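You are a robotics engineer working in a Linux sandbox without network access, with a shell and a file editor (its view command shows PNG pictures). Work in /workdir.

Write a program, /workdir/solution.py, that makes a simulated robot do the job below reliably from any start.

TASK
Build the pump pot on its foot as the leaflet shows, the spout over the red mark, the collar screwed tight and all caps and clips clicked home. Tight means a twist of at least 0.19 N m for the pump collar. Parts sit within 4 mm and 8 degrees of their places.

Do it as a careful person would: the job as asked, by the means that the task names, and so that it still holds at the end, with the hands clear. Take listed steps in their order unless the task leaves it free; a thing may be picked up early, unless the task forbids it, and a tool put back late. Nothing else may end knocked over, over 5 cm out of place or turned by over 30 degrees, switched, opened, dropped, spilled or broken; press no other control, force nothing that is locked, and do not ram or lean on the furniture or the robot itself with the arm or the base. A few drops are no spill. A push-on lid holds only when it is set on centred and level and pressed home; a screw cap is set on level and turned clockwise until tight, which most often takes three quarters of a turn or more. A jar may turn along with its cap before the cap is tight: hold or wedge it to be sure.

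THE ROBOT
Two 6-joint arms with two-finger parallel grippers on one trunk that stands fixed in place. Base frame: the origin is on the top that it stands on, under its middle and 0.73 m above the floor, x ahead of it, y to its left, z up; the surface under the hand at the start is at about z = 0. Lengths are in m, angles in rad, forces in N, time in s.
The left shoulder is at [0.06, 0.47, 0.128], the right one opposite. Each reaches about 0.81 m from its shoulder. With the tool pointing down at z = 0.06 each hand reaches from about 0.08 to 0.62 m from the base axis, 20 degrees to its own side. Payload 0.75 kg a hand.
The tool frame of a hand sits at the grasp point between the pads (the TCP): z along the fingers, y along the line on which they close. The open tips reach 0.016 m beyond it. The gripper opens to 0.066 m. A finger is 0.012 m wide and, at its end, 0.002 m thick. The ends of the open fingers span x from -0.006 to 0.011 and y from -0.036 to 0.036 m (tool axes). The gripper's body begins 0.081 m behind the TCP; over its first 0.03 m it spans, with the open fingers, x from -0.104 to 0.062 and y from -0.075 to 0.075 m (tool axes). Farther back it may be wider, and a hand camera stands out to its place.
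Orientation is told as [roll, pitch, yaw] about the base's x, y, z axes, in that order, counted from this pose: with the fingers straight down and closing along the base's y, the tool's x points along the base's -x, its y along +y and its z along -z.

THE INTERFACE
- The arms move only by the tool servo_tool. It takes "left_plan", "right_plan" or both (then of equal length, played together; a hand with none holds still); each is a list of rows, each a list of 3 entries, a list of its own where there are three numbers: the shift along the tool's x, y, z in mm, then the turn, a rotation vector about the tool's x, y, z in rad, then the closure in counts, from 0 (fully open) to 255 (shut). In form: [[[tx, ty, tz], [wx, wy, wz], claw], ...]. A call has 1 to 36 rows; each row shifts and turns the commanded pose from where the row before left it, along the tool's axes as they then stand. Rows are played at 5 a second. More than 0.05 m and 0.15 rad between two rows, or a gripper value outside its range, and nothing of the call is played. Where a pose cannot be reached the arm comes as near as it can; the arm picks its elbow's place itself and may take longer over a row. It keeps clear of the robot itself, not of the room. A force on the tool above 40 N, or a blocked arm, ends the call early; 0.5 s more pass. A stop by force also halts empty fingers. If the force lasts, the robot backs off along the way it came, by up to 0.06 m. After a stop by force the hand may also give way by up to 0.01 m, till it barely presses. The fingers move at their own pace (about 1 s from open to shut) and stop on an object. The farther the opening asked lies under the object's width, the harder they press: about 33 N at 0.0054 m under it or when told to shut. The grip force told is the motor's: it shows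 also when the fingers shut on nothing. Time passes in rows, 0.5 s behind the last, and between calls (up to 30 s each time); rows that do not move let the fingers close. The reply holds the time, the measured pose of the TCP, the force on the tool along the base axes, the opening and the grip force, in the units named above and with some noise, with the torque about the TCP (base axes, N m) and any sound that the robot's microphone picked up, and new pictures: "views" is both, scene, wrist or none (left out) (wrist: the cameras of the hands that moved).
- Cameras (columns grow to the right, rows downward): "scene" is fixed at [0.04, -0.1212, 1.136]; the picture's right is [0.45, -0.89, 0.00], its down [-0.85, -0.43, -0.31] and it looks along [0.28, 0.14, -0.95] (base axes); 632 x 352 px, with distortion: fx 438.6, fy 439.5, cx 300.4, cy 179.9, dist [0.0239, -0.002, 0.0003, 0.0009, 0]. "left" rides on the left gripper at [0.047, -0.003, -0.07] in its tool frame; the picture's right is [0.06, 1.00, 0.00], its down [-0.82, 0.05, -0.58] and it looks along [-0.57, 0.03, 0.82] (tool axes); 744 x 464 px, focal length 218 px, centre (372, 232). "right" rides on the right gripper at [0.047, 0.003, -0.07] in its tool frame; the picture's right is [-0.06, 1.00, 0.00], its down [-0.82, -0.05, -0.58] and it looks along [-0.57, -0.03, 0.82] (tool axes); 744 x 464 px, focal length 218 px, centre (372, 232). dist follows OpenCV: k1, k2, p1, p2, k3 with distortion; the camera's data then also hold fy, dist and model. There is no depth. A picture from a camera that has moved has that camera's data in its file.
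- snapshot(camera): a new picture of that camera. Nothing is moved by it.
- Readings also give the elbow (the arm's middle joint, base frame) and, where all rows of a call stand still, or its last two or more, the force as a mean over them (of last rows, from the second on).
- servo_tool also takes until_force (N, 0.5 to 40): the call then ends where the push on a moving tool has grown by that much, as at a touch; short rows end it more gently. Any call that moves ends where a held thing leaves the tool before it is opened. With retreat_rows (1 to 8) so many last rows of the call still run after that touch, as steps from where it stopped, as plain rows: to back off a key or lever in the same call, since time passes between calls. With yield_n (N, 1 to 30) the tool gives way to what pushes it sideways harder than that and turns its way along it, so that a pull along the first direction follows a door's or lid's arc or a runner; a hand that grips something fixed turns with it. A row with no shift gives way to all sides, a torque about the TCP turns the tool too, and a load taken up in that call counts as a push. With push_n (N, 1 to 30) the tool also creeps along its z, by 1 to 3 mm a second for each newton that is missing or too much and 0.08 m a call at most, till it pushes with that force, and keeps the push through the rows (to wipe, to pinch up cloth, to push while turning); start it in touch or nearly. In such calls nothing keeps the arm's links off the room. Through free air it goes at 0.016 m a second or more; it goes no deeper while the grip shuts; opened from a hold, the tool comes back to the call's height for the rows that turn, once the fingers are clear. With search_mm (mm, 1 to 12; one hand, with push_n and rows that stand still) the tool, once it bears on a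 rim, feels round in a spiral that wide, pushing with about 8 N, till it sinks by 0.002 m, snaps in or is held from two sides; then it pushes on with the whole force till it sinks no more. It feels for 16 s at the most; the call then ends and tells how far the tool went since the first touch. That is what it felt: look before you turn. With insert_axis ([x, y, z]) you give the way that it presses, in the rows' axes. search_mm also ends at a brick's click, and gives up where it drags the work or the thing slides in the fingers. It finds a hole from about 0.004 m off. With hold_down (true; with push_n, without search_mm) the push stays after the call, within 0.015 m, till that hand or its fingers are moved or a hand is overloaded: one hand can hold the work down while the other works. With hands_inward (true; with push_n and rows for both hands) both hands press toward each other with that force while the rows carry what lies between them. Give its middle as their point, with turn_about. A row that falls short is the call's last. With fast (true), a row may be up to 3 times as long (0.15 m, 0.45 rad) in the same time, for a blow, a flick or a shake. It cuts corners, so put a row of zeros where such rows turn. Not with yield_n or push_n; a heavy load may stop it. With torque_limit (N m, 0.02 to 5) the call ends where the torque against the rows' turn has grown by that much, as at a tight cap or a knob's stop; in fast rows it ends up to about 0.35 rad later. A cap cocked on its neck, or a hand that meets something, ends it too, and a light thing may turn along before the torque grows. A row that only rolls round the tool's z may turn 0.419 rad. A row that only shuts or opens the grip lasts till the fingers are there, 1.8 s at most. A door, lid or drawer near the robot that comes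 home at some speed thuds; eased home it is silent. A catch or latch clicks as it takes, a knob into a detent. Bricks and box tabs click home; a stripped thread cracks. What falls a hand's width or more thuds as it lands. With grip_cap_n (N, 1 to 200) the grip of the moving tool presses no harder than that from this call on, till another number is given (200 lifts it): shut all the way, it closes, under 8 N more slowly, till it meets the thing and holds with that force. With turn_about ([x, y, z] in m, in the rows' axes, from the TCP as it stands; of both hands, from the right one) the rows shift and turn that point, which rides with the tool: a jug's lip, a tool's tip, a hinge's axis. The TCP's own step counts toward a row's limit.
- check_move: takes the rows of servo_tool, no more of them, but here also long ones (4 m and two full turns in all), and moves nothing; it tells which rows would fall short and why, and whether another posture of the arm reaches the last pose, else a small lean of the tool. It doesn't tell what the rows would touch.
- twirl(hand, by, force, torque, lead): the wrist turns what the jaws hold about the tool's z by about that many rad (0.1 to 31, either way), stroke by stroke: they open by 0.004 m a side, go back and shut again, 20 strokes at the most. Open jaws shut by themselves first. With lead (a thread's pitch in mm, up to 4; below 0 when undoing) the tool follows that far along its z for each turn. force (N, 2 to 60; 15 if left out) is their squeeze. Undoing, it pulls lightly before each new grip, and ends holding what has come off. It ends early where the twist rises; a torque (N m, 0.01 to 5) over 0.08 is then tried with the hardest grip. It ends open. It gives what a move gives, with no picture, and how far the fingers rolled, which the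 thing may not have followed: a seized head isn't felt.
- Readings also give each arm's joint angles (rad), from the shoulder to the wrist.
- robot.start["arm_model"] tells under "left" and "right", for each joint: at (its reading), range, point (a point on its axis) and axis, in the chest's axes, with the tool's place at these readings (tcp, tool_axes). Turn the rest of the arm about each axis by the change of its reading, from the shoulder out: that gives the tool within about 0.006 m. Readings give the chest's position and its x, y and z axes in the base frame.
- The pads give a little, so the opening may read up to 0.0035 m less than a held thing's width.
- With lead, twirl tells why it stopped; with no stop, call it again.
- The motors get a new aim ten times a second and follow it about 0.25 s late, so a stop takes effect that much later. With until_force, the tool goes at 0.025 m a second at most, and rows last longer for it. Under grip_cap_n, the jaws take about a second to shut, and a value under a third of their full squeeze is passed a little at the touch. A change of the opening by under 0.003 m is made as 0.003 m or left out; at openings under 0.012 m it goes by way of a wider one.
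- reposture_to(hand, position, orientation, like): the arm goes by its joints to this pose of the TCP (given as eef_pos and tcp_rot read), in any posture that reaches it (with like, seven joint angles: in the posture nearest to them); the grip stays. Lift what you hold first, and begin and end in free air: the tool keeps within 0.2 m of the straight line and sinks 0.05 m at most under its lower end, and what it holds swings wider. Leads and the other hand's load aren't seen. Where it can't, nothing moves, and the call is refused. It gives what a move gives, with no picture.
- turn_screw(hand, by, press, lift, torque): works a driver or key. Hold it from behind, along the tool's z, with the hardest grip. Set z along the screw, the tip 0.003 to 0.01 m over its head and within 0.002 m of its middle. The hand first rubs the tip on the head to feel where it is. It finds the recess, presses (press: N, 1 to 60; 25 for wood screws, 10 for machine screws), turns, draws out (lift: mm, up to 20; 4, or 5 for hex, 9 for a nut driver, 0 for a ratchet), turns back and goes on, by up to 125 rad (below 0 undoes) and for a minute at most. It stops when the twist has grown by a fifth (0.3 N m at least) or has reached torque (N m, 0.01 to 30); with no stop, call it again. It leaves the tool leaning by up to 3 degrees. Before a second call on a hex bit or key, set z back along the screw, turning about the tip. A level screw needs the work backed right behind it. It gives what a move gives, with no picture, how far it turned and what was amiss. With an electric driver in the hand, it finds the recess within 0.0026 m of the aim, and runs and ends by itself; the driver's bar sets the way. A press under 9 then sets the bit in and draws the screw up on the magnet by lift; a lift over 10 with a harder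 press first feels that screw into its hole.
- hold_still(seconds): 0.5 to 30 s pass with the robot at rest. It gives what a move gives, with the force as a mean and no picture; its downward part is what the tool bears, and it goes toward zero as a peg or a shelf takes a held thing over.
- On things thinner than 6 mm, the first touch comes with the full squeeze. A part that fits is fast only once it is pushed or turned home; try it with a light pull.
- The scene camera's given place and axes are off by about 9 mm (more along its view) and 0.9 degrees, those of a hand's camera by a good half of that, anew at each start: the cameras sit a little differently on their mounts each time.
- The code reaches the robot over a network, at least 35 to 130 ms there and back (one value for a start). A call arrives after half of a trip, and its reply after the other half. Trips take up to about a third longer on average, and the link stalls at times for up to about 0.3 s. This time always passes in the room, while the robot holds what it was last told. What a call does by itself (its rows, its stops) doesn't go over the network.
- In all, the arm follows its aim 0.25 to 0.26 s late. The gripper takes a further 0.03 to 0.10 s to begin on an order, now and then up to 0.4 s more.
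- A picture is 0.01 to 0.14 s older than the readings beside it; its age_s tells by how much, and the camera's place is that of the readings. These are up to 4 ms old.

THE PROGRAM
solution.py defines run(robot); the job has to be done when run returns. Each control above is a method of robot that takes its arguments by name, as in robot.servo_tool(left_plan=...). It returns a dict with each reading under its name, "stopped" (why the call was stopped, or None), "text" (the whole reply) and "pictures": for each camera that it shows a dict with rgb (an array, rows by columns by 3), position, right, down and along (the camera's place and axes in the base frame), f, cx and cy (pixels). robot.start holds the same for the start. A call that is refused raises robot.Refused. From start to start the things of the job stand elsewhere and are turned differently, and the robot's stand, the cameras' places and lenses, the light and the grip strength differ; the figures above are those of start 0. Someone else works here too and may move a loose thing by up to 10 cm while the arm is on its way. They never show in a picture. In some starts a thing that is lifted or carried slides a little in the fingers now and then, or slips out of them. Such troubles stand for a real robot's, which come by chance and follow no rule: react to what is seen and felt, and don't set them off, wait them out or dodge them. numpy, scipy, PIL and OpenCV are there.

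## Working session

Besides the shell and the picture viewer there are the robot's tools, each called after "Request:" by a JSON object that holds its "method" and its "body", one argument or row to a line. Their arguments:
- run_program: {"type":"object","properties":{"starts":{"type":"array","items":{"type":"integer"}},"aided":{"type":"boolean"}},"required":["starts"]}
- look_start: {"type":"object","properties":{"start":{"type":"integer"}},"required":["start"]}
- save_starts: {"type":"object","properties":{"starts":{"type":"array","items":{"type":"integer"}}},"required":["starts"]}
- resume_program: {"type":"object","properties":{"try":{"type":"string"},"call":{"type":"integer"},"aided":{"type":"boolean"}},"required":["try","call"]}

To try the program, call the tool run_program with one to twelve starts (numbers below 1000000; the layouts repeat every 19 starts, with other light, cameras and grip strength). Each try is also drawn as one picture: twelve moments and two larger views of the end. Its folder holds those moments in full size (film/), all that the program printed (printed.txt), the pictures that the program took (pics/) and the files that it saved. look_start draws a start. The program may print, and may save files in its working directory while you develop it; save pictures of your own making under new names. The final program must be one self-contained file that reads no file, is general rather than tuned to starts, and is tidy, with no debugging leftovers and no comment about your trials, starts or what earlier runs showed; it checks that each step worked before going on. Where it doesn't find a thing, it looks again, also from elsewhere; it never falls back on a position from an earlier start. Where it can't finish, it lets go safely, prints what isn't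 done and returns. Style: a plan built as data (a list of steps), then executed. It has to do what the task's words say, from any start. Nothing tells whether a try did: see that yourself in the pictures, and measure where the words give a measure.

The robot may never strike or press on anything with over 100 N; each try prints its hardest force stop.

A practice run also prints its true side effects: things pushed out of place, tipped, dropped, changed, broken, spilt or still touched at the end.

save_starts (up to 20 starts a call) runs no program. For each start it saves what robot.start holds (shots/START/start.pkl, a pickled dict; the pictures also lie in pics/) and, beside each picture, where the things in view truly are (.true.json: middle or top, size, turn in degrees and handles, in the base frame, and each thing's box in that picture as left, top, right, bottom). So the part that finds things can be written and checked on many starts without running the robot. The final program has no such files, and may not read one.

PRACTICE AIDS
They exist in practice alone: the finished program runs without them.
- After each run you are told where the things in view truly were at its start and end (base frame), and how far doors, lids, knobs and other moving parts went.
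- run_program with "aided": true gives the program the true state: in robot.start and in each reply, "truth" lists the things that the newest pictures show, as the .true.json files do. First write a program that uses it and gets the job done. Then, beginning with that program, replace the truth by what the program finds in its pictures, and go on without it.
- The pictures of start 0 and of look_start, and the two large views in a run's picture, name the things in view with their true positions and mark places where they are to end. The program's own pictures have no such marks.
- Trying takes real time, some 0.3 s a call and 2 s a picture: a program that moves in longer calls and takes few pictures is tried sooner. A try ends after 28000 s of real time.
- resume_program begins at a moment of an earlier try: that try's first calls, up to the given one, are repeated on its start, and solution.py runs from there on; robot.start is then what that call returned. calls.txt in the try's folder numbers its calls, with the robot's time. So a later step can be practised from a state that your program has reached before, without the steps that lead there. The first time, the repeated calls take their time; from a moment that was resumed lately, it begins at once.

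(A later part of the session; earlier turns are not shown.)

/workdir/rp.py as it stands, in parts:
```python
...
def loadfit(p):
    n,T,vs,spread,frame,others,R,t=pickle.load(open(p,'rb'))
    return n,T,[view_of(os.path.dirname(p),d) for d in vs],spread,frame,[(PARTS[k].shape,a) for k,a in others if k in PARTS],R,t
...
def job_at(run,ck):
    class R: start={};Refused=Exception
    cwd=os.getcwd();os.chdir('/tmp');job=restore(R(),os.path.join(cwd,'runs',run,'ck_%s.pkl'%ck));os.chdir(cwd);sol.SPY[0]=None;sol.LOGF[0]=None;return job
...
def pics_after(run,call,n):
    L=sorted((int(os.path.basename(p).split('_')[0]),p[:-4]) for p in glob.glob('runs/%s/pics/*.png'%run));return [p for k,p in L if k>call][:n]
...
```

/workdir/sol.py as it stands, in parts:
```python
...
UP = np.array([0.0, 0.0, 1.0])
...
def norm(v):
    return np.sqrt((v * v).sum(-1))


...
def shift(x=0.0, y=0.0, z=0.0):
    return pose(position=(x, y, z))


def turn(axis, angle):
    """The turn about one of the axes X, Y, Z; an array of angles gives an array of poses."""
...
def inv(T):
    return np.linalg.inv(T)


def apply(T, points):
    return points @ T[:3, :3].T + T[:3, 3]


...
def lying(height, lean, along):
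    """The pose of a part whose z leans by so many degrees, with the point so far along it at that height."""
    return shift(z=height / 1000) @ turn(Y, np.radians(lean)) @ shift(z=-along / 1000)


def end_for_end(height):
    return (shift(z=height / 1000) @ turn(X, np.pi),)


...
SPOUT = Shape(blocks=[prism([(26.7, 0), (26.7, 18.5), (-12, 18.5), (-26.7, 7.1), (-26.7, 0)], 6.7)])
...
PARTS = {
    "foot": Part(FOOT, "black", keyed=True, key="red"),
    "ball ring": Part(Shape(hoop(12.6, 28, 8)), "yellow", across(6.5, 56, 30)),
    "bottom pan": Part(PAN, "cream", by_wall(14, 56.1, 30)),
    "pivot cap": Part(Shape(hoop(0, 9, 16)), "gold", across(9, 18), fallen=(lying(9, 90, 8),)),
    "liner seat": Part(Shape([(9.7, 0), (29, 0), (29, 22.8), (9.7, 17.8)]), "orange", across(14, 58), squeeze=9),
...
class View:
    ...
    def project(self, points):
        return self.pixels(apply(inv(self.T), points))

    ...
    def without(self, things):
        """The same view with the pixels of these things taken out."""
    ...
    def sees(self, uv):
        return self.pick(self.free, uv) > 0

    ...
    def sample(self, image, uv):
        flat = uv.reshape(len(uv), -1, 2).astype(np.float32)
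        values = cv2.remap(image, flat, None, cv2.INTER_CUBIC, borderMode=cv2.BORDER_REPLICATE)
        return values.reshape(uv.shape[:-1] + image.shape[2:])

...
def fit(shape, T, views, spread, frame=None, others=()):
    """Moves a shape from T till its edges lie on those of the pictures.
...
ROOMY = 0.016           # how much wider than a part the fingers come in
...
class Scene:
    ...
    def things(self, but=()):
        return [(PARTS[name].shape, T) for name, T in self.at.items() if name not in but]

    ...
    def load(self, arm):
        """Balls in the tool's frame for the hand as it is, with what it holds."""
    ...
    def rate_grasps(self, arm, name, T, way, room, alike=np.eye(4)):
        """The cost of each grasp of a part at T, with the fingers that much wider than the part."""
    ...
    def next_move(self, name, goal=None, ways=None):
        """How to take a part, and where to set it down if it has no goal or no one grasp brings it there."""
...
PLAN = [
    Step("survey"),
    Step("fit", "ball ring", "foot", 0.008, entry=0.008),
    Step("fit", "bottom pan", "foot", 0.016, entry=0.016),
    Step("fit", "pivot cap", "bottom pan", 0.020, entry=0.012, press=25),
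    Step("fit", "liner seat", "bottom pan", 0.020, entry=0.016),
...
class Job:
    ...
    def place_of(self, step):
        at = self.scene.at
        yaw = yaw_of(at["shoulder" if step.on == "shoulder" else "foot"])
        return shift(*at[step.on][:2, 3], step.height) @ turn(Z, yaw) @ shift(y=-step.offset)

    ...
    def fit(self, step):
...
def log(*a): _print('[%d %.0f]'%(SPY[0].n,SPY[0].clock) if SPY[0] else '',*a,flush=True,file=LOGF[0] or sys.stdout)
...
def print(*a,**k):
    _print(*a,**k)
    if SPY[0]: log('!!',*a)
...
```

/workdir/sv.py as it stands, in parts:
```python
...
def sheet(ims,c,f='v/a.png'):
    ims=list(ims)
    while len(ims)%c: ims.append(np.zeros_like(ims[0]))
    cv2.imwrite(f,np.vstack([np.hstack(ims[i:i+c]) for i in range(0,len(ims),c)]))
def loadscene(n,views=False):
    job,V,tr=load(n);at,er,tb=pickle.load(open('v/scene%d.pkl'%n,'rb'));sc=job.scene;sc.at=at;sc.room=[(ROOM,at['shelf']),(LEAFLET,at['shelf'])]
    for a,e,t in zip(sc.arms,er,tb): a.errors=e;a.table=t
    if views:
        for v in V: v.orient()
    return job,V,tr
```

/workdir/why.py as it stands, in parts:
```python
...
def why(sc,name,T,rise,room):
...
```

View /workdir/v/a.png

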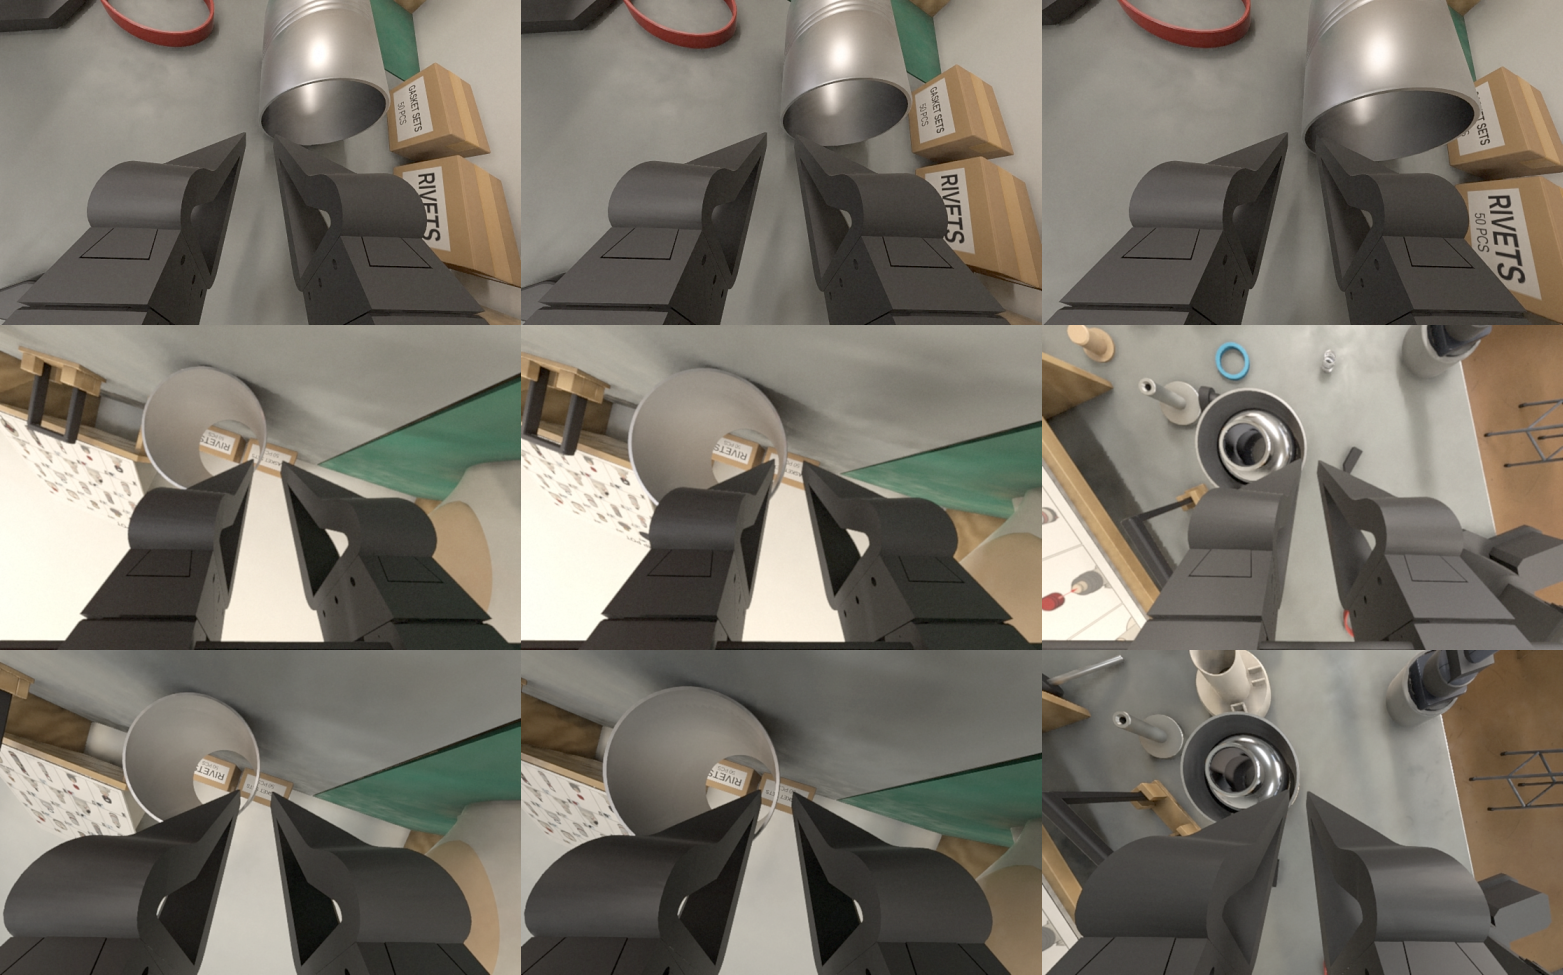

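```bash
cd /workdir && grep -h "screwed" runs/032_start{0,8,12,11}/log.txt | sed 's/, / /g; s/0\././g' | cut -c1-900; grep -h "screwed" runs/032_start{4,14}/log.txt | cut -c1-40;  ./lg 032_start0 900 1200 | grep -v screwed | head -20
```

```text
[1136 1397] screwed 22.435000000000052 [.08 .05 .05 .01 .03 -.1 -.06 -.05 -.05 -.07 -.03 .01 .05 .03 .01 -.06 -.03 -.05 -.05 -.07 .02 .08 .03 .02 .0 -.03 .03 .05 -.03 .0 -.01 -.01 .01 .01 .0 -.06 .02 .01 -.07 -.01 .04 .1 .04 .1 .06 .06 .12 .07 .09 .05 .08 .04 .09 .04 .04 .08 .1 .07 .1 .1 .04 -.01 .03 -.0 .01 .12 .01 .0 .12 -.0 -.02 .01 .02 .01 .04 .11 .04 .07 .07 .02 .08 .03 -.01 .01 .04 .07 .08 .03 .09 .0 .05 .01 .01 .05 -.0 .09 -.02 .1 .11 .06 .08 .04 .02 .08 -.01 .08 .02 -.01 .04 .0 -.08 -.01 .02 .0 .06 .05 .07 .06 .06 .08 .06 .02 .06 .08 .06 .09 .06 .02 .01 -.02 -.04 .07 .03 .04 .01 .04 .03 .06 .03 -.01 .08 -.04 -.01 -.01 -.0 -.05 -.07 .0 .02 -.02 -.01 .02 .04 .01 .07 .03 -.06 .12 .05 -.02 .11]
[1200 1469] screwed 2.415000000000002 [.03 .13 .18 .1 .06 .14 .14 .09 .17 .08 -.07 -.01 .03 .08 .18 .34 .37 .38 .41 .55 .73]
[1157 1408] screwed 22.36500000000005 [.03 .08 .01 -.01 .01 -.11 -.14 -.21 -.15 -.2 .08 .02 .03 .05 .06 .03 .0 -.01 -.11 -.09 -.14 -.16 -.18 -.23 -.07 .01 -.01 -.01 -.05 -.14 -.16 -.18 -.18 -.17 -.02 -.07 -.02 -.02 -.03 -.14 -.13 -.19 -.19 -.21 -.07 -.04 -.04 -.06 -.02 -.14 -.13 -.19 -.16 -.18 -.03 -.03 -.05 -.06 .01 -.08 -.13 -.16 -.18 -.17 -.22 .04 -.03 -.01 -.05 -.03 .03 .02 -.04 -.13 -.13 -.17 -.23 -.02 -.0 .0 -.07 -.03 -.04 -.14 -.2 -.18 -.17 -.18 -.1 -.04 -.07 -.06 -.02 -.11 -.18 -.19 -.16 -.2 -.04 -.02 .0 -.06 -.06 -.04 -.1 -.17 -.17 -.18 -.15 -.01 -.01 -.01 -.09 -.1 -.01 -.16 -.12 -.18 -.08 -.2 .02 -.06 .03 -.01 -.09 -.06 -.03 -.15 -.16 -.14 -.14 -.02 -.01 .01 -.07 -.07 -.06 -.09 -.15 -.06 -.17 -.2 -.0 -.03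 -.07 -.08 -.01 -.02 -.15 -.12 -.18 -.15 .04 -.01 .02 .02 -.04 -.05 -.06 .02 -.04 -.1 -.08 -.14 -.16 .02 -.01 .03 .03 -.08 -.13 -.04 -.03 -.12 -.03 -.21 -.15]
[1229 1490] screwed 3.1850000000000023 [.14 .07 .05 .04 .07 .03 -.0 -.08 -.0 -.05 -.1 -.03 .02 -.01 -.0 -.02 .04 -.12 -.07 .02 .12 .12 .23 .47 .45]
[1066 1237] screwed 14.35000000000002 [-.0 .04 .05 .14 .04 .1 .05 .13 .16 .04 .09 .03 .01 .01 .04 .05 -.0 .01 .09 .05 -.0 -.01 -.01 .01 -.03 -.02 .04 .02 -.02 -.02 .04 .03 .11 .03 .01 .09 .08 .03 .08 .06 .02 .05 .01 .09 .1 .03 .01 .04 .03 .05 .02 -.03 .06 .08 .12 .02 .11 .07 .06 .05 .03 .01 .09 .08 .11 .06 .05 -.0 .08 .09 -.02 .03 .06 .05 .01 .03 .03 -.0 .03 .02 .04 .03 .04 .08 .11 .11 .08 .05 .08 .17 .04 .06 .07 .06 .02 -.01 .04 .08 .18 .15 .29 .14 .47 .68]
[1196 1416] screwed 19.56500000000004 [.01 .01 -.02 -.06 -.08 -.08 -.12 -.13 -.24 -.21 .04 .02 .02 -.02 -.03 -.01 -.0 -.15 -.02 -.12 -.15 -.09 .02 -.03 -.05 -.07 -.01 -.12 -.14 -.16 -.29 .04 .03 .05 -.02 -.02 -.05 -.08 .01 -.05 -.02 -.27 -.21 -.16 -.01 -.04 -.05 -.08 -.14 -.18 -.16 -.24 -.18 -.03 -.05 -.03 -.09 -.04 -.19 -.2 -.11 -.26 -.29 .0 .01 -.04 -.05 -.07 -.03 -.17 -.2 -.15 -.2 .06 .01 -.0 -.02 -.06 -.09 -.04 -.02 -.17 -.08 -.02 -.05 -.02 -.0 -.07 -.02 -.13 -.13 -.14 -.32 -.27 -.09 -.11 -.03 -.01 -.05 -.14 -.13 -.1 -.22 -.18 -.03 .04 -.03 -.12 -.06 -.04 -.14 -.16 -.18 -.17 -.17 .03 .04 .04 -.04 -.02 -.06 -.07 -.06 -.04 -.15 -.16 -.19 .03 -.03 -.01 -.03 -.01 -.05 .04 .0 -.18 -.05 -.17 -.14 .0 -.03 -.06 -.08 .0 -.04 .01 .09 .07 .15 .52 .61]
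[1185 1486] screwed 12.705000000000013 [
[1094 1412] screwed 16.555000000000028 [
[1144 1405] !! screw collar: the collar does not get tight
[1149 1412] approach shoulder m0.57 c0.88 n462 moved [-0.2 -0.3 -4. ]° [0.3 -0.4 0.2]mm mid [270.7 20.7 181.5] tilt 0.7 true [271. 22. 181.] 0 -93.0
[1152 1415] approach shoulder m0.49 c0.85 n492 moved [0.2 0.1 -0. ]° [0. -0.2 -0.2]mm mid [270.8 20.5 181.2] tilt 0.6 true [271. 22. 181.] 0 -93.0
[1161 1426] approach collar m0.78 c0.88 n128 moved [-0.8 0.1 -0. ]° [-1.8 -0.1 -3.7]mm mid [269.8 21.8 227.2] tilt 0.6 true [271. 22. 224.] 0 145.0
[1166 1430] approach collar m0.79 c0.87 n129 moved [-0.3 0.2 -0. ]° [0.7 0.2 -0.8]mm mid [270.5 22. 226.4] tilt 0.9 true [271. 22. 224.] 0 145.0
```

```bash
cd /workdir && ./lg 032_start5 200 260 | head -30; ./lg 032_start11 360 385; ./lg 032_start10 395 425
```

```text
[202 277] approach liner seat m0.85 c0.94 n264 moved [-0. 0. 0.]° [0.1 0.1 0.1]mm mid [399.1 352.5 11.7] tilt 0.1 true [401. 351. 12.] 0 -81.0
[214 289] take liner seat hand m0.75 c0.94 n296 moved [1. -2.7 0. ]° [-1.7 1.1 1.4]mm mid [395.1 355.7 54.6] tilt 1.7 true [395. 355. 56.] 1 -81.0
[217 298] sight liner seat hand m0.73 c0.91 n298 moved [-0.1 0.1 -0. ]° [-0. 0. 0.1]mm mid [316.7 25.5 66.4] tilt 1.1 true [316. 26. 68.] 3 -159.0
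[217 298] sight bottom pan m0.68 c0.93 n631 moved [-0.5 -0. -0. ]° [-0.1 -0.6 0.3]mm mid [315.3 26.4 30.3] tilt 0.5 true [315. 26. 30.] 0 57.0
[236 314] lower 4 [0.3 -0.4 -0.9] F [1. -3.4 7.5]
[241 320] check_home liner seat m0.91 c0.91 n182 moved [-0.5 0.3 -0. ]° [0.6 0.5 0.7]mm mid [315.9 26.8 32.1] tilt 0.6 true [315. 26. 32.] 0 -158.0
[241 320] == checkpoint 4 TRUE [315. 26. 32.]
[241 320] ===== 5 glass liner
[241 320] next_move glass liner left w42 cost 1.3 pitch 15 stop None
[245 326] approach glass liner m0.10 c0.94 n378 moved [0. 0.1 -0. ]° [-5.1 -0.8 0. ]mm mid [414.7 222.5 66.6] tilt 0.4 true [353. 242. 44.] 90 73.0
[245 326] !! glass liner: the glass liner is not where it was
[254 340] find glass liner m0.56 c0.97 [351.7 243.8 42.9] tilt 90 [0.353, 0.242, 0.044]
[254 340] !! glass liner: no hand can take the glass liner
[254 340] !! glass liner: no hand can take the glass liner
[254 340] !! glass liner: no hand can take the glass liner
[254 340] !! glass liner: no hand can take the glass liner
[254 340] !! GAVE UP 5 glass liner
[364 457] check_home steel jacket m0.74 c0.95 n269 moved [-0.1 0.1 -0. ]° [1.4 0.4 0.4]mm mid [352. -28.4 85.9] tilt 0.2 true [350. -27. 86.] 180 151.0
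[364 457] == checkpoint 6 TRUE [350. -27. 86.]
[364 457] ===== 7 trim band
[364 457] next_move trim band left w3 cost 1.6 pitch 15 stop None
[370 467] approach trim band m0.66 c0.96 n569 moved [-0.2 0.1 -0. ]° [-0.3 0.1 -0. ]mm mid [227.1 383.3 8. ] tilt 0.3 true [225. 385. 8.] 0 -92.0
[375 471] approach trim band m0.62 c0.95 n592 moved [0.1 -0.1 0. ]° [0.1 -0.3 0. ]mm mid [227.2 383.1 8. ] tilt 0.1 true [225. 385. 8.] 0 -92.0
[379 475] >> left hand out of reach, approached as far as the arm can: row 1 (row 1: the arm would meet the robot's body; short by 0.004 m and 0.0 rad)
[379 475] !! trim band: the left arm did not get where it was sent
[383 480] next_move trim band left w3 cost 1.6 pitch 15 stop None
[404 495] approach neck seal m0.56 c0.92 n334 moved [0.2 0.1 0. ]° [0.1 0.1 0.2]mm mid [122.1 -341.7 4.6] tilt 0.8 true [125. -341. 4.] 0 124.0
[405 495] >> right hand would fall short: row 4, 5, 6, 7 (row 4: the arm would meet the robot's body; short by 0.003 m and 0.0 rad; no clear posture reaches the
[405 495] !! neck seal: the right arm cannot go that way
[405 495] next_move neck seal right w3 cost 2.1 pitch 15 stop None
[409 498] approach neck seal m0.57 c0.95 n325 moved [-0.1 0.1 0.1]° [0.1 -0.4 0.2]mm mid [122.2 -342. 4.8] tilt 0.8 true [125. -341. 4.] 0 124.0
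[420 508] approach neck seal m0.58 c0.91 n332 moved [0. 0. -0.]° [-0.3 0.2 0. ]mm mid [121.9 -341.9 4.8] tilt 0.8 true [125. -341. 4.] 0 124.0
[421 508] >> right hand would fall short: row 5, 7 (row 5: the arm would meet the robot's body; short by 0.004 m and 0.0 rad; no clear posture reaches the last 
[421 508] !! neck seal: the right arm cannot go that way
[425 513] next_move neck seal right w3 cost 2.1 pitch 15 stop None
```

```bash
cd /workdir && python - <<'E'
from rp import *
import re
for run in sorted(glob.glob('runs/03[012]_start*')):
    fs=sorted(glob.glob(run+'/fits/*steeljacket*.pkl'));out=[];last=None
    for f in fs:
        n,T,vs,sp,fr,ot,R,t=pickle.load(open(f,'rb'))
        if t and fr is not None and abs(R[2,2])<.3: last=(np.degrees(np.arctan2(R[1,2],R[0,2])),t['yaw'],t['tilt'],t)
        if t and fr is not None and abs(R[2,2])>.9 and last and t['tilt'] not in range(20,160):
            print(run,'my axis %.0f true yaw %.0f'%last[:2],'final tilt',t['tilt'],'-> true axis - yaw = %.0f'%((last[0]+(180 if t['tilt']>90 else 0)-last[1])%360));break
print(last[3])
E
grep -i "jacket" v/all.txt | cut -c1-150 | head -20
```

```text
runs/030_start0 my axis -78 true yaw 21 final tilt 178 -> true axis - yaw = 81
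runs/030_start1 my axis -142 true yaw -1 final tilt 179 -> true axis - yaw = 39
runs/030_start3 my axis 148 true yaw 52 final tilt 180 -> true axis - yaw = 276
runs/031_start0 my axis -77 true yaw 18 final tilt 178 -> true axis - yaw = 85
runs/031_start10 my axis -158 true yaw -37 final tilt 2 -> true axis - yaw = 239
runs/031_start12 my axis 166 true yaw 39 final tilt 1 -> true axis - yaw = 127
runs/031_start13 my axis -72 true yaw 29 final tilt 0 -> true axis - yaw = 259
runs/031_start2 my axis 154 true yaw -117 final tilt 1 -> true axis - yaw = 271
runs/031_start3 my axis 149 true yaw 47 final tilt 179 -> true axis - yaw = 282
runs/031_start5 my axis -177 true yaw -59 final tilt 179 -> true axis - yaw = 62
runs/031_start8 my axis -82 true yaw 171 final tilt 1 -> true axis - yaw = 107
runs/032_start0 my axis -77 true yaw 15 final tilt 179 -> true axis - yaw = 88
runs/032_start1 my axis -143 true yaw -38 final tilt 177 -> true axis - yaw = 75
runs/032_start10 my axis -158 true yaw -61 final tilt 1 -> true axis - yaw = 263
runs/032_start11 my axis 86 true yaw -7 final tilt 178 -> true axis - yaw = 273
runs/032_start12 my axis 166 true yaw 47 final tilt 2 -> true axis - yaw = 119
runs/032_start13 my axis -72 true yaw 33 final tilt 1 -> true axis - yaw = 255
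runs/032_start14 my axis -81 true yaw 7 final tilt 0 -> true axis - yaw = 272
runs/032_start2 my axis 154 true yaw -123 final tilt 3 -> true axis - yaw = 277
runs/032_start4 my axis 168 true yaw 54 final tilt 2 -> true axis - yaw = 114
runs/032_start6 my axis -131 true yaw -31 final tilt 179 -> true axis - yaw = 80
runs/032_start8 my axis -82 true yaw 171 final tilt 1 -> true axis - yaw = 107
{'name': 'steel jacket', 'centre': [0.44, 0.366, 0.101], 'size': [0.108, 0.108, 0.13], 'yaw': 171.0, 'tilt': 88, 'foot_top_z': [0.038, 0.164]}
steel jacket 19
```

```bash
cd /workdir && cat why.py kin.py sv.py | head -120
```

```text
from sv import *
def advance(job,name):
    sc=job.scene
    for st in PLAN[1:]:
        if st.part==name: return st
        if st.action=='fit': sc.at[st.part]=job.place_of(st);sc.pot.append(st.part)
def why(sc,name,T,rise,room):
    part=PARTS[name]
    for arm in sc.arms:
        G=(T@part.grasps).reshape(-1,4,4);W=np.repeat(part.widths,part.spins);P=np.repeat(part.slants,part.spins)
        st=np.array([G,G@shift(z=-BACK_OFF),shift(z=rise)@G]);q=arm.joints(st);ok=~np.isnan(q).any(-1);res=[]
        for k in np.nonzero(ok.all(0))[0]:
            m,r=arm.balls(q[:,k],hand_balls(opening_for(W[k],room)));d={'table':(m[:,4:,2]-r[4:]).min()}
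            for n,(sh,A) in list(zip(['baseL','baseR','mast','room','leaf'],sc.fixtures()))+[(n,(PARTS[n].shape,T if n==name else A)) for n,A in sc.at.items()]:
                if norm(apply(A,sh.middle)-T[:3,3])<sh.radius+.4: d[n]=(sh.distance(apply(inv(A),m[:,4:].reshape(-1,3))).reshape(3,-1)-r[4:]).min()
            b=min(d,key=d.get);res.append((round(d[b]*1e3,1),b,int(np.degrees(P[k]))))
        print('   ',arm.side,'ik',ok.sum(1),ok.all(0).sum(),sorted(res)[::-1][:5])
if __name__=='__main__':
  ims=[]
  for a in sys.argv[1:]:
    n,name=a.split(':');job,V,tr=loadscene(int(n),True);sc=job.scene;T=sc.at[name];sh=PARTS[name].shape
    ims.append(overlay(best_views(V,sh,T)[0],sh,[T],n=380,half=.2))
    st=advance(job,name);print(n,name,apply(T,sh.middle)*1e3,'z',T[:3,2].round(2).tolist(),'yaw',np.degrees(yaw_of(T)).round(),'shelf',sc.at['shelf'][:2,3]*1e3,'foot',sc.at['foot'][:2,3]*1e3,np.degrees(yaw_of(sc.at['foot'])).round())
    why(sc,name,T,PARTS[name].rise,ROOMY)
    for al in PARTS[name].alike: why(sc,name,T@al,PARTS[name].rise,ROOMY)
    print('  goal');why(sc,name,shift(z=st.let_go)@job.place_of(st),max(st.lift,st.entry)-st.let_go+HOVER,.008)
  sheet(ims,4)
from sv import *
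import sol,types
ST=dict(t=0,gap=9,turned=0)
def play(s,aims,*a_,**k):
    sc=JOB[0].scene;qs=np.array([a-s.sag-s.way*FRICTION if a is not s.aim else s.q for a in aims])
    ST['t']+=.65+.2*len(aims)
    if len(aims)>8 and ST.get('go'): ST['gap']=min(ST['gap'],sc.clearance(s,qs,sc.load(s)).min())
    if not ST.get('hold'): s.q=qs[-1]
    s.aim=aims[-1];s.width=max(FULL_OPEN*(1-s.claw/255),ST.get('w',{}).get(s,0));return {}
Arm.play=play;Arm.give=lambda *a:0*a[0].q
_jaws=Arm.jaws
def jaws(s,w,*a):
    if ST.get('screw') and w==0: ST['turned']+=1;s.torque=np.array([0,0,0.]);w=.058
    ST['w']={};_jaws(s,w if w>0 else .012);ST['t']+=1
Arm.jaws=jaws
_nudge=Arm.nudge
def nudge(s,T,*a):
    _nudge(s,T,*a)
    if ST.get('screw'): s.torque=-s.tool()[:3,2]*(ST['turned']>10)*.7
Arm.nudge=nudge
_go=Scene.go
def go(s,arm,q):
    ST['go']=1
    try: _go(s,arm,q)
    finally: ST['go']=0
Scene.go=go
Eyes.look=lambda s,arm:types.SimpleNamespace(arm=arm,T=arm.tool()@arm.lens(),tool=arm.tool(),q=arm.q)
Eyes.review=lambda *a:None
def locate(s,name,views,spread):
    T=s.scene.at[name]
    if ST.get('align') and name=='shoulder': ST['align']=0;T=T@turn(Z,.1)
    return Fit(T,1,500,0,1)
Eyes.locate=locate;Eyes.measure_hold=lambda s,v:1.
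def lower(s,arm,T,*a):
    arm.nudge(T);arm.clicked=True;ST['t']+=8;return 0
Job.lower=lower
_take=Job.take
def take(s,name,hold):
    _take(s,name,hold);hold.arm.width=hold.width;ST['w']={hold.arm:hold.width};ST['mv'].append('%s%s %.1f p%.0f'%('' if name==ST['name'] else name+' ',hold.arm.side[0],hold.cost,np.degrees(np.pi-tilt_of(hold.grasp))))
Job.take=take
sol.log=lambda *a:None
JOB=[0]
for n in map(int,sys.argv[1:]):
    job,V,tr=loadscene(n);JOB[0]=job;ST.update(t=0,turned=0);del V
    for k,step in list(enumerate(PLAN))[1:]:
        ST.update(gap=9,mv=[],name=step.part,screw=step.action=='screw',align=step.action=='align');t0=time.time()
        ok=job.carry_out(step)
        print(n,k,'%-12s'%step.part,'OK ' if ok else 'FAIL','f%d'%job.failures,ST['mv'],'gap %.0f'%(ST['gap']*1e3),'t%.0f'%ST['t'],'cpu %.1f'%(time.time()-t0),flush=True)
        if not ok:
            job.scene.held={};job.scene.at[step.part]=job.place_of(step);job.scene.pot.append(step.part)
            for a in job.scene.arms: a.q=a.home.copy()
from sol import *
import glob
class R0:
    def __init__(s,n): s.start=pickle.load(open('shots/%d/start.pkl'%n,'rb'))
def load(n,skip=2):
    S=pickle.load(open(glob.glob('runs/02[78]_start%d/survey.pkl'%n)[0],'rb'));job=Job(R0(n));V=[]
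    for d in S['V'][skip:]:
        arm=job.scene.arms[d['side']=='right'];o=job.scene.other(arm);arm.q=d['q'];arm.width=d['width'];o.q=o.home if arm.side=='right' or True else o.q
        balls=[np.column_stack(one.balls(one.q, hand_balls(one.width))) for one in (arm, o)]
        V.append(View(dict(rgb=d['rgb'],f=d['f'],cx=d['centre'][0]+.5,cy=d['centre'][1]+.5),arm,np.vstack([balls[0][:4],balls[1]])))
    for a in job.scene.arms: a.q=a.home.copy();a.aim=a.q.copy()
    return job,V,S['truth']
def sheet(ims,c,f='v/a.png'):
    ims=list(ims)
    while len(ims)%c: ims.append(np.zeros_like(ims[0]))
    cv2.imwrite(f,np.vstack([np.hstack(ims[i:i+c]) for i in range(0,len(ims),c)]))
def loadscene(n,views=False):
    job,V,tr=load(n);at,er,tb=pickle.load(open('v/scene%d.pkl'%n,'rb'));sc=job.scene;sc.at=at;sc.room=[(ROOM,at['shelf']),(LEAFLET,at['shelf'])]
    for a,e,t in zip(sc.arms,er,tb): a.errors=e;a.table=t
    if views:
        for v in V: v.orient()
    return job,V,tr
```

```bash
cd /workdir && cat > t9.py <<'E'
from sv import *
AX={0:103,1:38,2:154,3:-32,4:168,5:3,6:49,8:-82,10:-158,11:-94,12:166,13:-72,14:-81}
def unwrap(v,T,half=.9,zs=np.arange(-8,138.1,.25)/1000):
    eye=apply(inv(T),v.T[:3,3]);a=np.arctan2(eye[1],eye[0])+np.linspace(-half,half,60)
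    P=np.stack(np.broadcast_arrays(.054*np.cos(a)[:,None],.054*np.sin(a)[:,None],zs[None]),-1)
    uv=v.project(apply(T,P));return v.sample(v.rgb,uv),v.sees(uv),eye
if __name__=='__main__':
  ims=[]
  for n in range(19):
    job,V,tr=loadscene(n,True);T=job.scene.at['steel jacket'];t=[x for x in tr if x['name']=='steel jacket'][0] if isinstance(tr,list) else tr['steel jacket']
    ax=np.degrees(np.arctan2(T[1,2],T[0,2]));print(n,'axis %.0f'%ax,'true',AX.get(n),'yaw',t['yaw'],t['tilt'],(AX.get(n,np.nan)-t['yaw'])%360,T[:3,3]*1e3)
    if n in AX and np.cos(np.radians(ax-AX[n]))<0: T=T@end_for_end(130)[0]
    if n in(0,1,2,3,4,5,6,8):
      c=[]
      for v in V:
        im,ok,eye=unwrap(v,T,.7);c.append((ok.mean()**4/norm(eye-[0,0,.065])/(1+(abs(eye[2]-.065)/.1)**2),im,eye))
      c.sort(key=lambda x:-x[0]);ims+=[x[1][...,::-1] for x in c[:2]];print('   ',[x[2]*1e3 for x in c[:2]])
  sheet([np.pad(i,((2,2),(2,2),(0,0))) for i in ims],2)
E
python t9.py
```

```text
0 axis -78 true 103 yaw -97.0 90 200.0 [383.5 531.6  52.3]
    [array([-301.4,  112. ,   96.1]), array([-292.1,   18.1,  129.8])]
1 axis 37 true 38 yaw 125.0 90 273.0 [359.8 337.6  50.8]
    [array([-316. ,  -37.7,   37.3]), array([-293.1,  140.4,   25.8])]
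2 axis 155 true 154 yaw 66.0 90 88.0 [517.3 381.5  53.3]
    [array([-329.7,   96.1,   75.7]), array([-221. ,  337.8,  117.2])]
3 axis -29 true -32 yaw -110.0 90 78.0 [374.8 428.1  53. ]
    [array([-311.3,  -71.5,   74.1]), array([-223.8, -302.2,   56.7])]
4 axis 170 true 168 yaw -97.0 90 265.0 [524.3 466.9  53.2]
    [array([-314.9,  165.8,  100.4]), array([-288.9,  -30. ,  162.9])]
5 axis 1 true 3 yaw 4.0 90 359.0 [441.3 463.6  53.3]
    [array([-311.9, -141.5,  -32.2]), array([-311.1, -258.3,  -26.9])]
6 axis -133 true 49 yaw -42.0 90 91.0 [527.7 520.8  52.5]
    [array([-288. ,  122.8,   19.3]), array([-296.5,  136.2,  -73.8])]
7 axis 174 true None yaw -104.0 90 nan [552.  571.3  51.3]
8 axis 100 true -82 yaw -170.0 90 88.0 [459.3 306.1  52.6]
    [array([-313. ,  -45.7,   97.5]), array([-333. , -101.4,   75.1])]
9 axis 172 true None yaw 88.0 90 nan [515.6 507.4  50. ]
10 axis -160 true -158 yaw -97.0 90 299.0 [521.7 404.7  54.8]
11 axis 84 true -94 yaw 173.0 90 93.0 [543.2 207.8  52.7]
12 axis 169 true 166 yaw 83.0 90 83.0 [524.7 469.4  51.9]
13 axis 106 true -72 yaw 23.0 90 265.0 [556.7 358.5  53.7]
14 axis -80 true -81 yaw 156.0 90 123.0 [495.7 529.2  54. ]
15 axis 167 true None yaw -108.0 90 nan [526.6 330.8  54.6]
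16 axis 163 true None yaw 65.0 90 nan [562.1 495.4  53. ]
17 axis -105 true None yaw 172.0 90 nan [484.9 544.5  53.8]
18 axis -46 true None yaw -122.0 90 nan [408.6 434.4  51.8]
```

View /workdir/v/a.png

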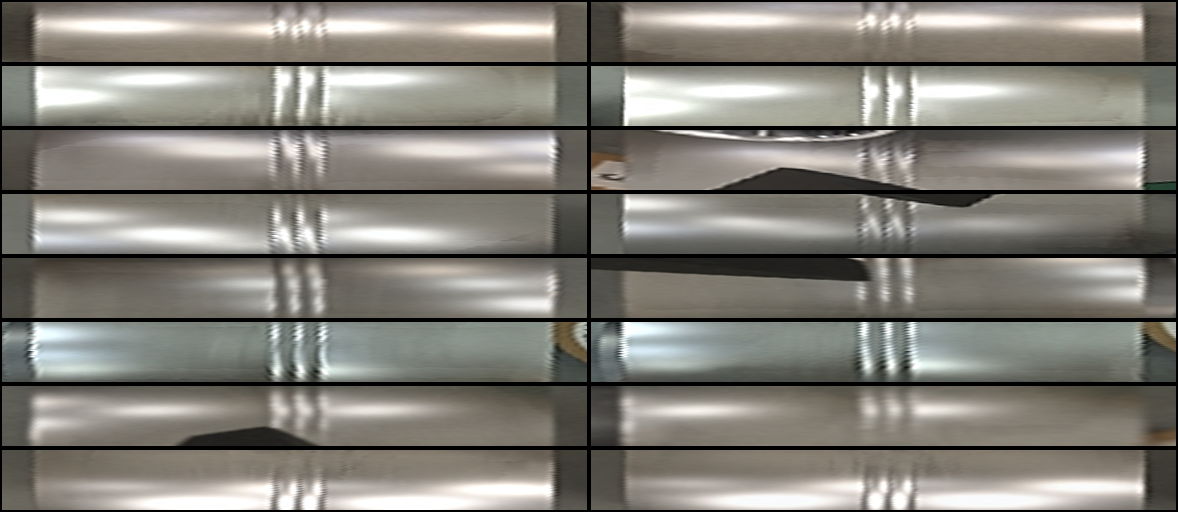

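```bash
cd /workdir && cat > t10.py <<'E'
from t9 import *
def groove_offset(view, T):
    eye = apply(inv(T), view.T[:3, 3])
    angles = np.arctan2(eye[1], eye[0]) + np.linspace(-0.7, 0.7, 60)[:, None]
    zs = np.arange(-0.006, 0.136, 0.00025)
    uv = view.project(apply(T, np.dstack(np.broadcast_arrays(0.054 * np.cos(angles), 0.054 * np.sin(angles), zs))))
    lines = np.log(view.sample(view.rgb, uv)[view.sees(uv).all(1)] + np.float32(30))
    if len(lines) < 15: return None
    change = norm(np.gradient(lines, axis=1)).mean(0)
    def middle(near, reach, floor):
        weight = change * (abs(zs - near) < reach)
        weight = np.maximum(weight - floor * weight.max(), 0)
        return weight @ zs / weight.sum()
    ends = [middle(z, 0.004, 0.6) for z in (0, 0.13)]
    box_ = np.convolve(change, np.ones(57), 'same')*(abs(zs-.065)<.005)
    w=np.maximum(box_-.93*box_.max(),0)
    return (middle(0.065, 0.012, 0.3) - np.mean(ends))*1e3, (w@zs/w.sum()-np.mean(ends))*1e3, (ends[1]-ends[0])*1e3, norm(eye[:2]), (eye[2]-.065)/norm(eye[:2])
if __name__=='__main__':
  A=[]
  for n in range(19):
    job,V,tr=loadscene(n,True);T=job.scene.at['steel jacket'];ax=np.degrees(np.arctan2(T[1,2],T[0,2]))
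    if n in AX and np.cos(np.radians(ax-AX[n]))<0: T=T@end_for_end(130)[0]
    R=[]
    for v in V:
        if norm(v.T[:3,3]-apply(T,UP*.065))>.55: continue
        F=fit(PARTS['steel jacket'].shape,T,[v],[.003,.003,.02,.002,.002,.002])
        r=groove_offset(v.without(v.own+job.scene.things(['steel jacket'])[:0]),F.T)
        if r and abs(r[4])<.7: R.append(r)
    print(n,n in AX,' '.join('%.1f/%.1f(%.0f,%.2f,%.1f)'%r for r in R))
E
python t10.py
```

```text
0 True 1.8/1.4(130,0.33,-0.4) 1.4/1.2(130,0.34,-0.3) 1.3/0.9(131,0.30,0.2) 0.8/1.0(130,0.29,0.2) 1.2/1.1(131,0.32,0.1)
1 True 0.6/0.8(130,0.34,-0.3) 0.8/0.9(130,0.32,-0.1) 1.2/1.2(130,0.33,-0.3) 1.3/1.2(130,0.33,-0.2) 1.2/0.8(130,0.32,0.2) 0.8/0.9(130,0.33,-0.1)
2 True 0.7/1.1(131,0.34,0.0) 0.6/0.8(131,0.33,0.5) -0.8/-0.2(130,0.40,0.1) 0.1/0.5(131,0.35,0.2) 1.9/1.5(131,0.30,0.6)
3 True 1.1/0.8(131,0.32,0.0) 1.9/1.4(130,0.31,-0.4) 1.5/0.9(130,0.38,-0.0) 1.1/1.0(130,0.33,-0.2) 1.0/1.1(130,0.29,-0.4) 0.7/1.1(130,0.29,-0.5)
4 True 1.0/1.1(130,0.36,0.1) 1.3/0.6(130,0.44,0.3) 0.5/0.5(130,0.36,0.2) 0.7/0.7(130,0.29,0.3) 1.7/1.6(131,0.29,0.6)
5 True 1.2/0.9(131,0.40,-0.2) 1.5/1.0(131,0.34,-0.3) 2.9/2.1(130,0.40,-0.6) 0.1/0.0(133,0.28,-0.5)
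6 True 0.7/0.8(130,0.35,-0.7) 1.0/1.1(131,0.33,-0.5) 1.0/1.0(130,0.33,-0.6) 1.0/1.1(131,0.32,-0.4) 0.4/0.5(130,0.31,-0.1) 0.2/0.7(131,0.33,-0.4)
7 False -0.0/0.9(131,0.48,0.1) 0.9/1.1(131,0.40,0.1) -3.1/-2.9(132,0.52,0.3) 0.9/0.7(130,0.29,0.4) 2.0/1.9(132,0.31,0.6)
8 True 0.7/0.8(130,0.32,0.5) 1.0/0.9(130,0.32,0.1) 1.4/0.9(130,0.35,-0.2) 1.0/1.2(130,0.31,0.7) 1.1/1.0(130,0.35,0.0) 1.0/0.7(130,0.29,-0.6) 1.6/0.8(130,0.32,-0.4)
9 False -1.4/-0.9(130,0.37,0.0) 2.0/4.1(130,0.48,0.2) -2.3/-1.4(130,0.38,0.2) -0.5/-1.0(130,0.28,0.6) -1.3/-1.2(130,0.29,0.3) -0.4/-0.7(130,0.30,0.5)
10 True 1.1/1.4(130,0.35,0.3) 1.7/1.4(130,0.32,0.2) 0.6/0.5(131,0.32,0.5) 0.9/0.8(131,0.34,0.3) 1.4/1.0(130,0.33,0.4)
11 True 1.2/1.0(131,0.35,0.2) 0.3/0.1(131,0.35,-0.1) 2.0/1.2(131,0.35,0.5) 0.5/0.5(131,0.39,-0.1) -0.8/-0.1(130,0.36,-0.7) 0.1/0.5(130,0.41,-0.4)
12 True 1.1/1.2(131,0.36,0.1) 1.2/0.8(130,0.34,0.5) 1.3/1.3(130,0.46,0.3) 1.4/1.3(130,0.38,0.2) 1.0/1.2(130,0.29,0.7) 2.5/1.9(132,0.31,0.6)
13 True 2.2/1.5(131,0.36,0.5) 0.7/0.6(131,0.35,0.2) 1.2/1.2(131,0.40,-0.1) 2.8/2.3(131,0.41,0.5) 1.4/1.5(131,0.39,0.0) 0.7/0.7(130,0.37,-0.4)
14 True 0.6/0.6(131,0.33,0.4) 0.5/0.7(131,0.39,0.1) 1.3/1.2(130,0.34,-0.2) 0.8/0.7(130,0.30,-0.3) 1.1/1.2(131,0.35,-0.1)
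15 False -1.2/-1.0(130,0.36,0.0) -1.2/-1.1(130,0.33,0.2) -0.8/-1.0(131,0.32,0.6) -0.3/-1.2(130,0.34,0.4) -0.9/-1.1(130,0.33,0.3) -4.7/-3.3(130,0.30,0.7)
16 False -0.6/-0.7(131,0.44,-0.0) -0.9/-0.9(131,0.37,0.1) -0.4/-0.3(133,0.29,0.5) -0.7/-0.8(131,0.31,0.6)
17 False 1.5/1.6(132,0.31,0.6) 0.3/0.8(130,0.35,0.4) 1.5/1.8(131,0.34,0.1) 0.5/1.1(130,0.31,-0.0) 0.6/1.2(131,0.34,0.2)
18 False -0.9/-1.0(131,0.34,0.1) -0.3/-0.3(130,0.34,-0.3) -1.1/-1.0(130,0.40,0.1) -0.9/-0.9(130,0.35,-0.1) -0.2/-0.2(131,0.30,-0.5) -0.7/-0.4(130,0.30,-0.6)
```

```bash
cd /workdir
sed -i 's/14:-81}/14:-81,7:174,9:-8,15:-13,16:-17,17:-105,18:134}/' t9.py
cat > t11.py <<'E'
from rp import *
from why import why
job=job_at('032_start5',4);sc=job.scene
n,T,vs,sp,fr,ot,R,t=loadfit(sorted(glob.glob('runs/032_start5/fits/0245*pkl'))[0])
ims=[]
for p in pics_after('032_start5',0,999)[-12:]: ims.append(cv2.resize(cv2.imread(p+'.png'),None,fx=.5,fy=.5))
cv2.imwrite('v/a.png',np.vstack([np.hstack(ims[i:i+4]) for i in (0,4,8)]))
for yaw in (163,-17):
    T=shift(.353,.242)@turn(Z,np.radians(yaw))@lying(43.8,90,67);sc.at['glass liner']=T;print(yaw);why(sc,'glass liner',T,.012,ROOMY)
job=job_at('032_start1',10);sc=job.scene;T=sc.at['spout'];print(T.round(2).tolist());T=shift(-.088,-.018)@T;sc.at['spout']=T;why(sc,'spout',T,.012,ROOMY)
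E
python t11.py; grep "find spout" runs/032_start1/log.txt
```

```text
163
    left ik [120 111 122] 106 [(np.float64(5.7), 'glass liner', 14), (np.float64(5.5), 'glass liner', 29), (np.float64(5.5), 'glass liner', 29), (np.float64(4.8), 'glass liner', 45), (np.float64(4.8), 'glass liner', 45)]
    right ik [0 0 0] 0 []
-17
    left ik [6 0 4] 0 []
    right ik [0 0 0] 0 []
[[-0.01, -0.03, 1.0, 0.06], [-0.0, -1.0, -0.03, -0.07], [1.0, -0.0, 0.01, 0.01], [0.0, 0.0, 0.0, 1.0]]
    left ik [29 28 29] 28 [(np.float64(-10.9), 'mast', 29), (np.float64(-12.0), 'mast', 38), (np.float64(-12.4), 'mast', 45), (np.float64(-12.5), 'mast', -52), (np.float64(-12.7), 'mast', -45)]
    right ik [52 47 49] 46 [(np.float64(5.1), 'table', 14), (np.float64(4.0), 'table', 29), (np.float64(4.0), 'table', -29), (np.float64(3.6), 'table', 38), (np.float64(3.6), 'table', -38)]
[62 88] find spout m0.85 c0.90 [ 74.2 -73.8   7.2] tilt 90 [0.07, -0.072, 0.007]
[777 856] find spout m0.62 c0.81 [-13.8 -91.9   7.8] tilt 90 [-0.018, -0.09, 0.007]
```

View /workdir/v/a.png

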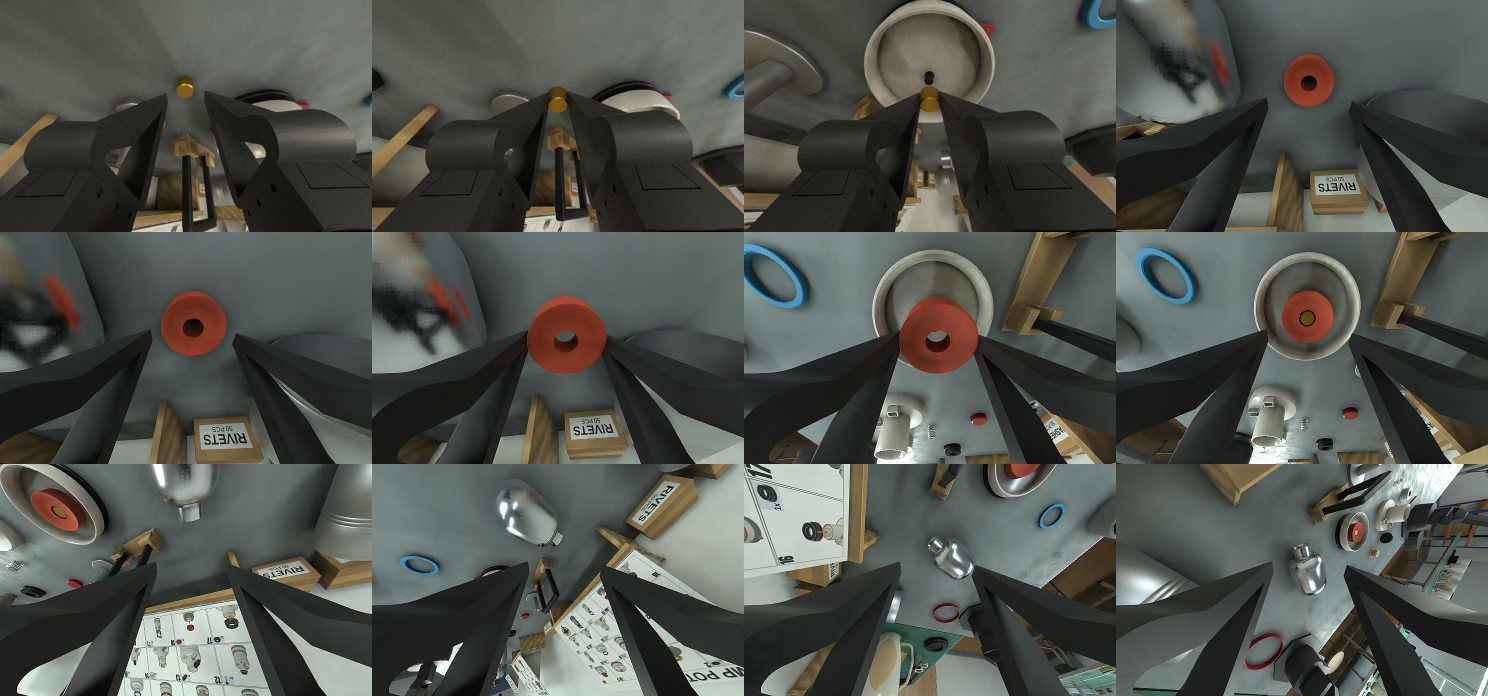

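```bash
cd /workdir && cat > t11.py <<'E'
from rp import *
from why import why
import time
job=job_at('032_start1',10);sc=job.scene;T0=sc.at['spout'];step=PLAN[11];goal=job.place_of(step)
ways={a:UP*.025 for a in sc.arms}
for yaw in (0,30,60,90,120,150,180):
    T=shift(-.0138,-.0919)@turn(Z,np.radians(yaw))@shift(*-apply(T0,SPOUT.middle)[:2])@T0;sc.at['spout']=T;sc.slack=0
    c=[np.isfinite(sc.rate_grasps(a,'spout',T,UP*.012,ROOMY)).sum() for a in sc.arms];t=time.time()
    try: h,s=sc.next_move('spout',goal,ways);print(yaw,c,h.cost,h.width,time.time()-t)
    except Trouble as e: print(yaw,c,e);why(sc,'spout',T,.012,ROOMY)
ims=[cv2.imread(p+'.png') for p in pics_after('032_start1',0,999)[-4:]]
cv2.imwrite('v/a.png',np.vstack([np.hstack(ims[i:i+2]) for i in (0,2)]))
E
python t11.py
```

```text
0 [np.int64(0), np.int64(8)] 1.6363109590878702 0.0185 3.3719775676727295
30 [np.int64(0), np.int64(9)] 1.329521351296282 0.0185 3.2438712120056152
60 [np.int64(0), np.int64(9)] 1.6429143166219478 0.0185 3.1749837398529053
90 [np.int64(4), np.int64(10)] 2.185991418678419 0.0185 3.6024422645568848
120 [np.int64(0), np.int64(9)] 1.5438608769333633 0.0185 3.2195253372192383
150 [np.int64(0), np.int64(8)] 1.8130878976210782 0.0185 3.1830508708953857
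180 [np.int64(0), np.int64(6)] 1.7715630156769624 0.0185 3.463515043258667
```

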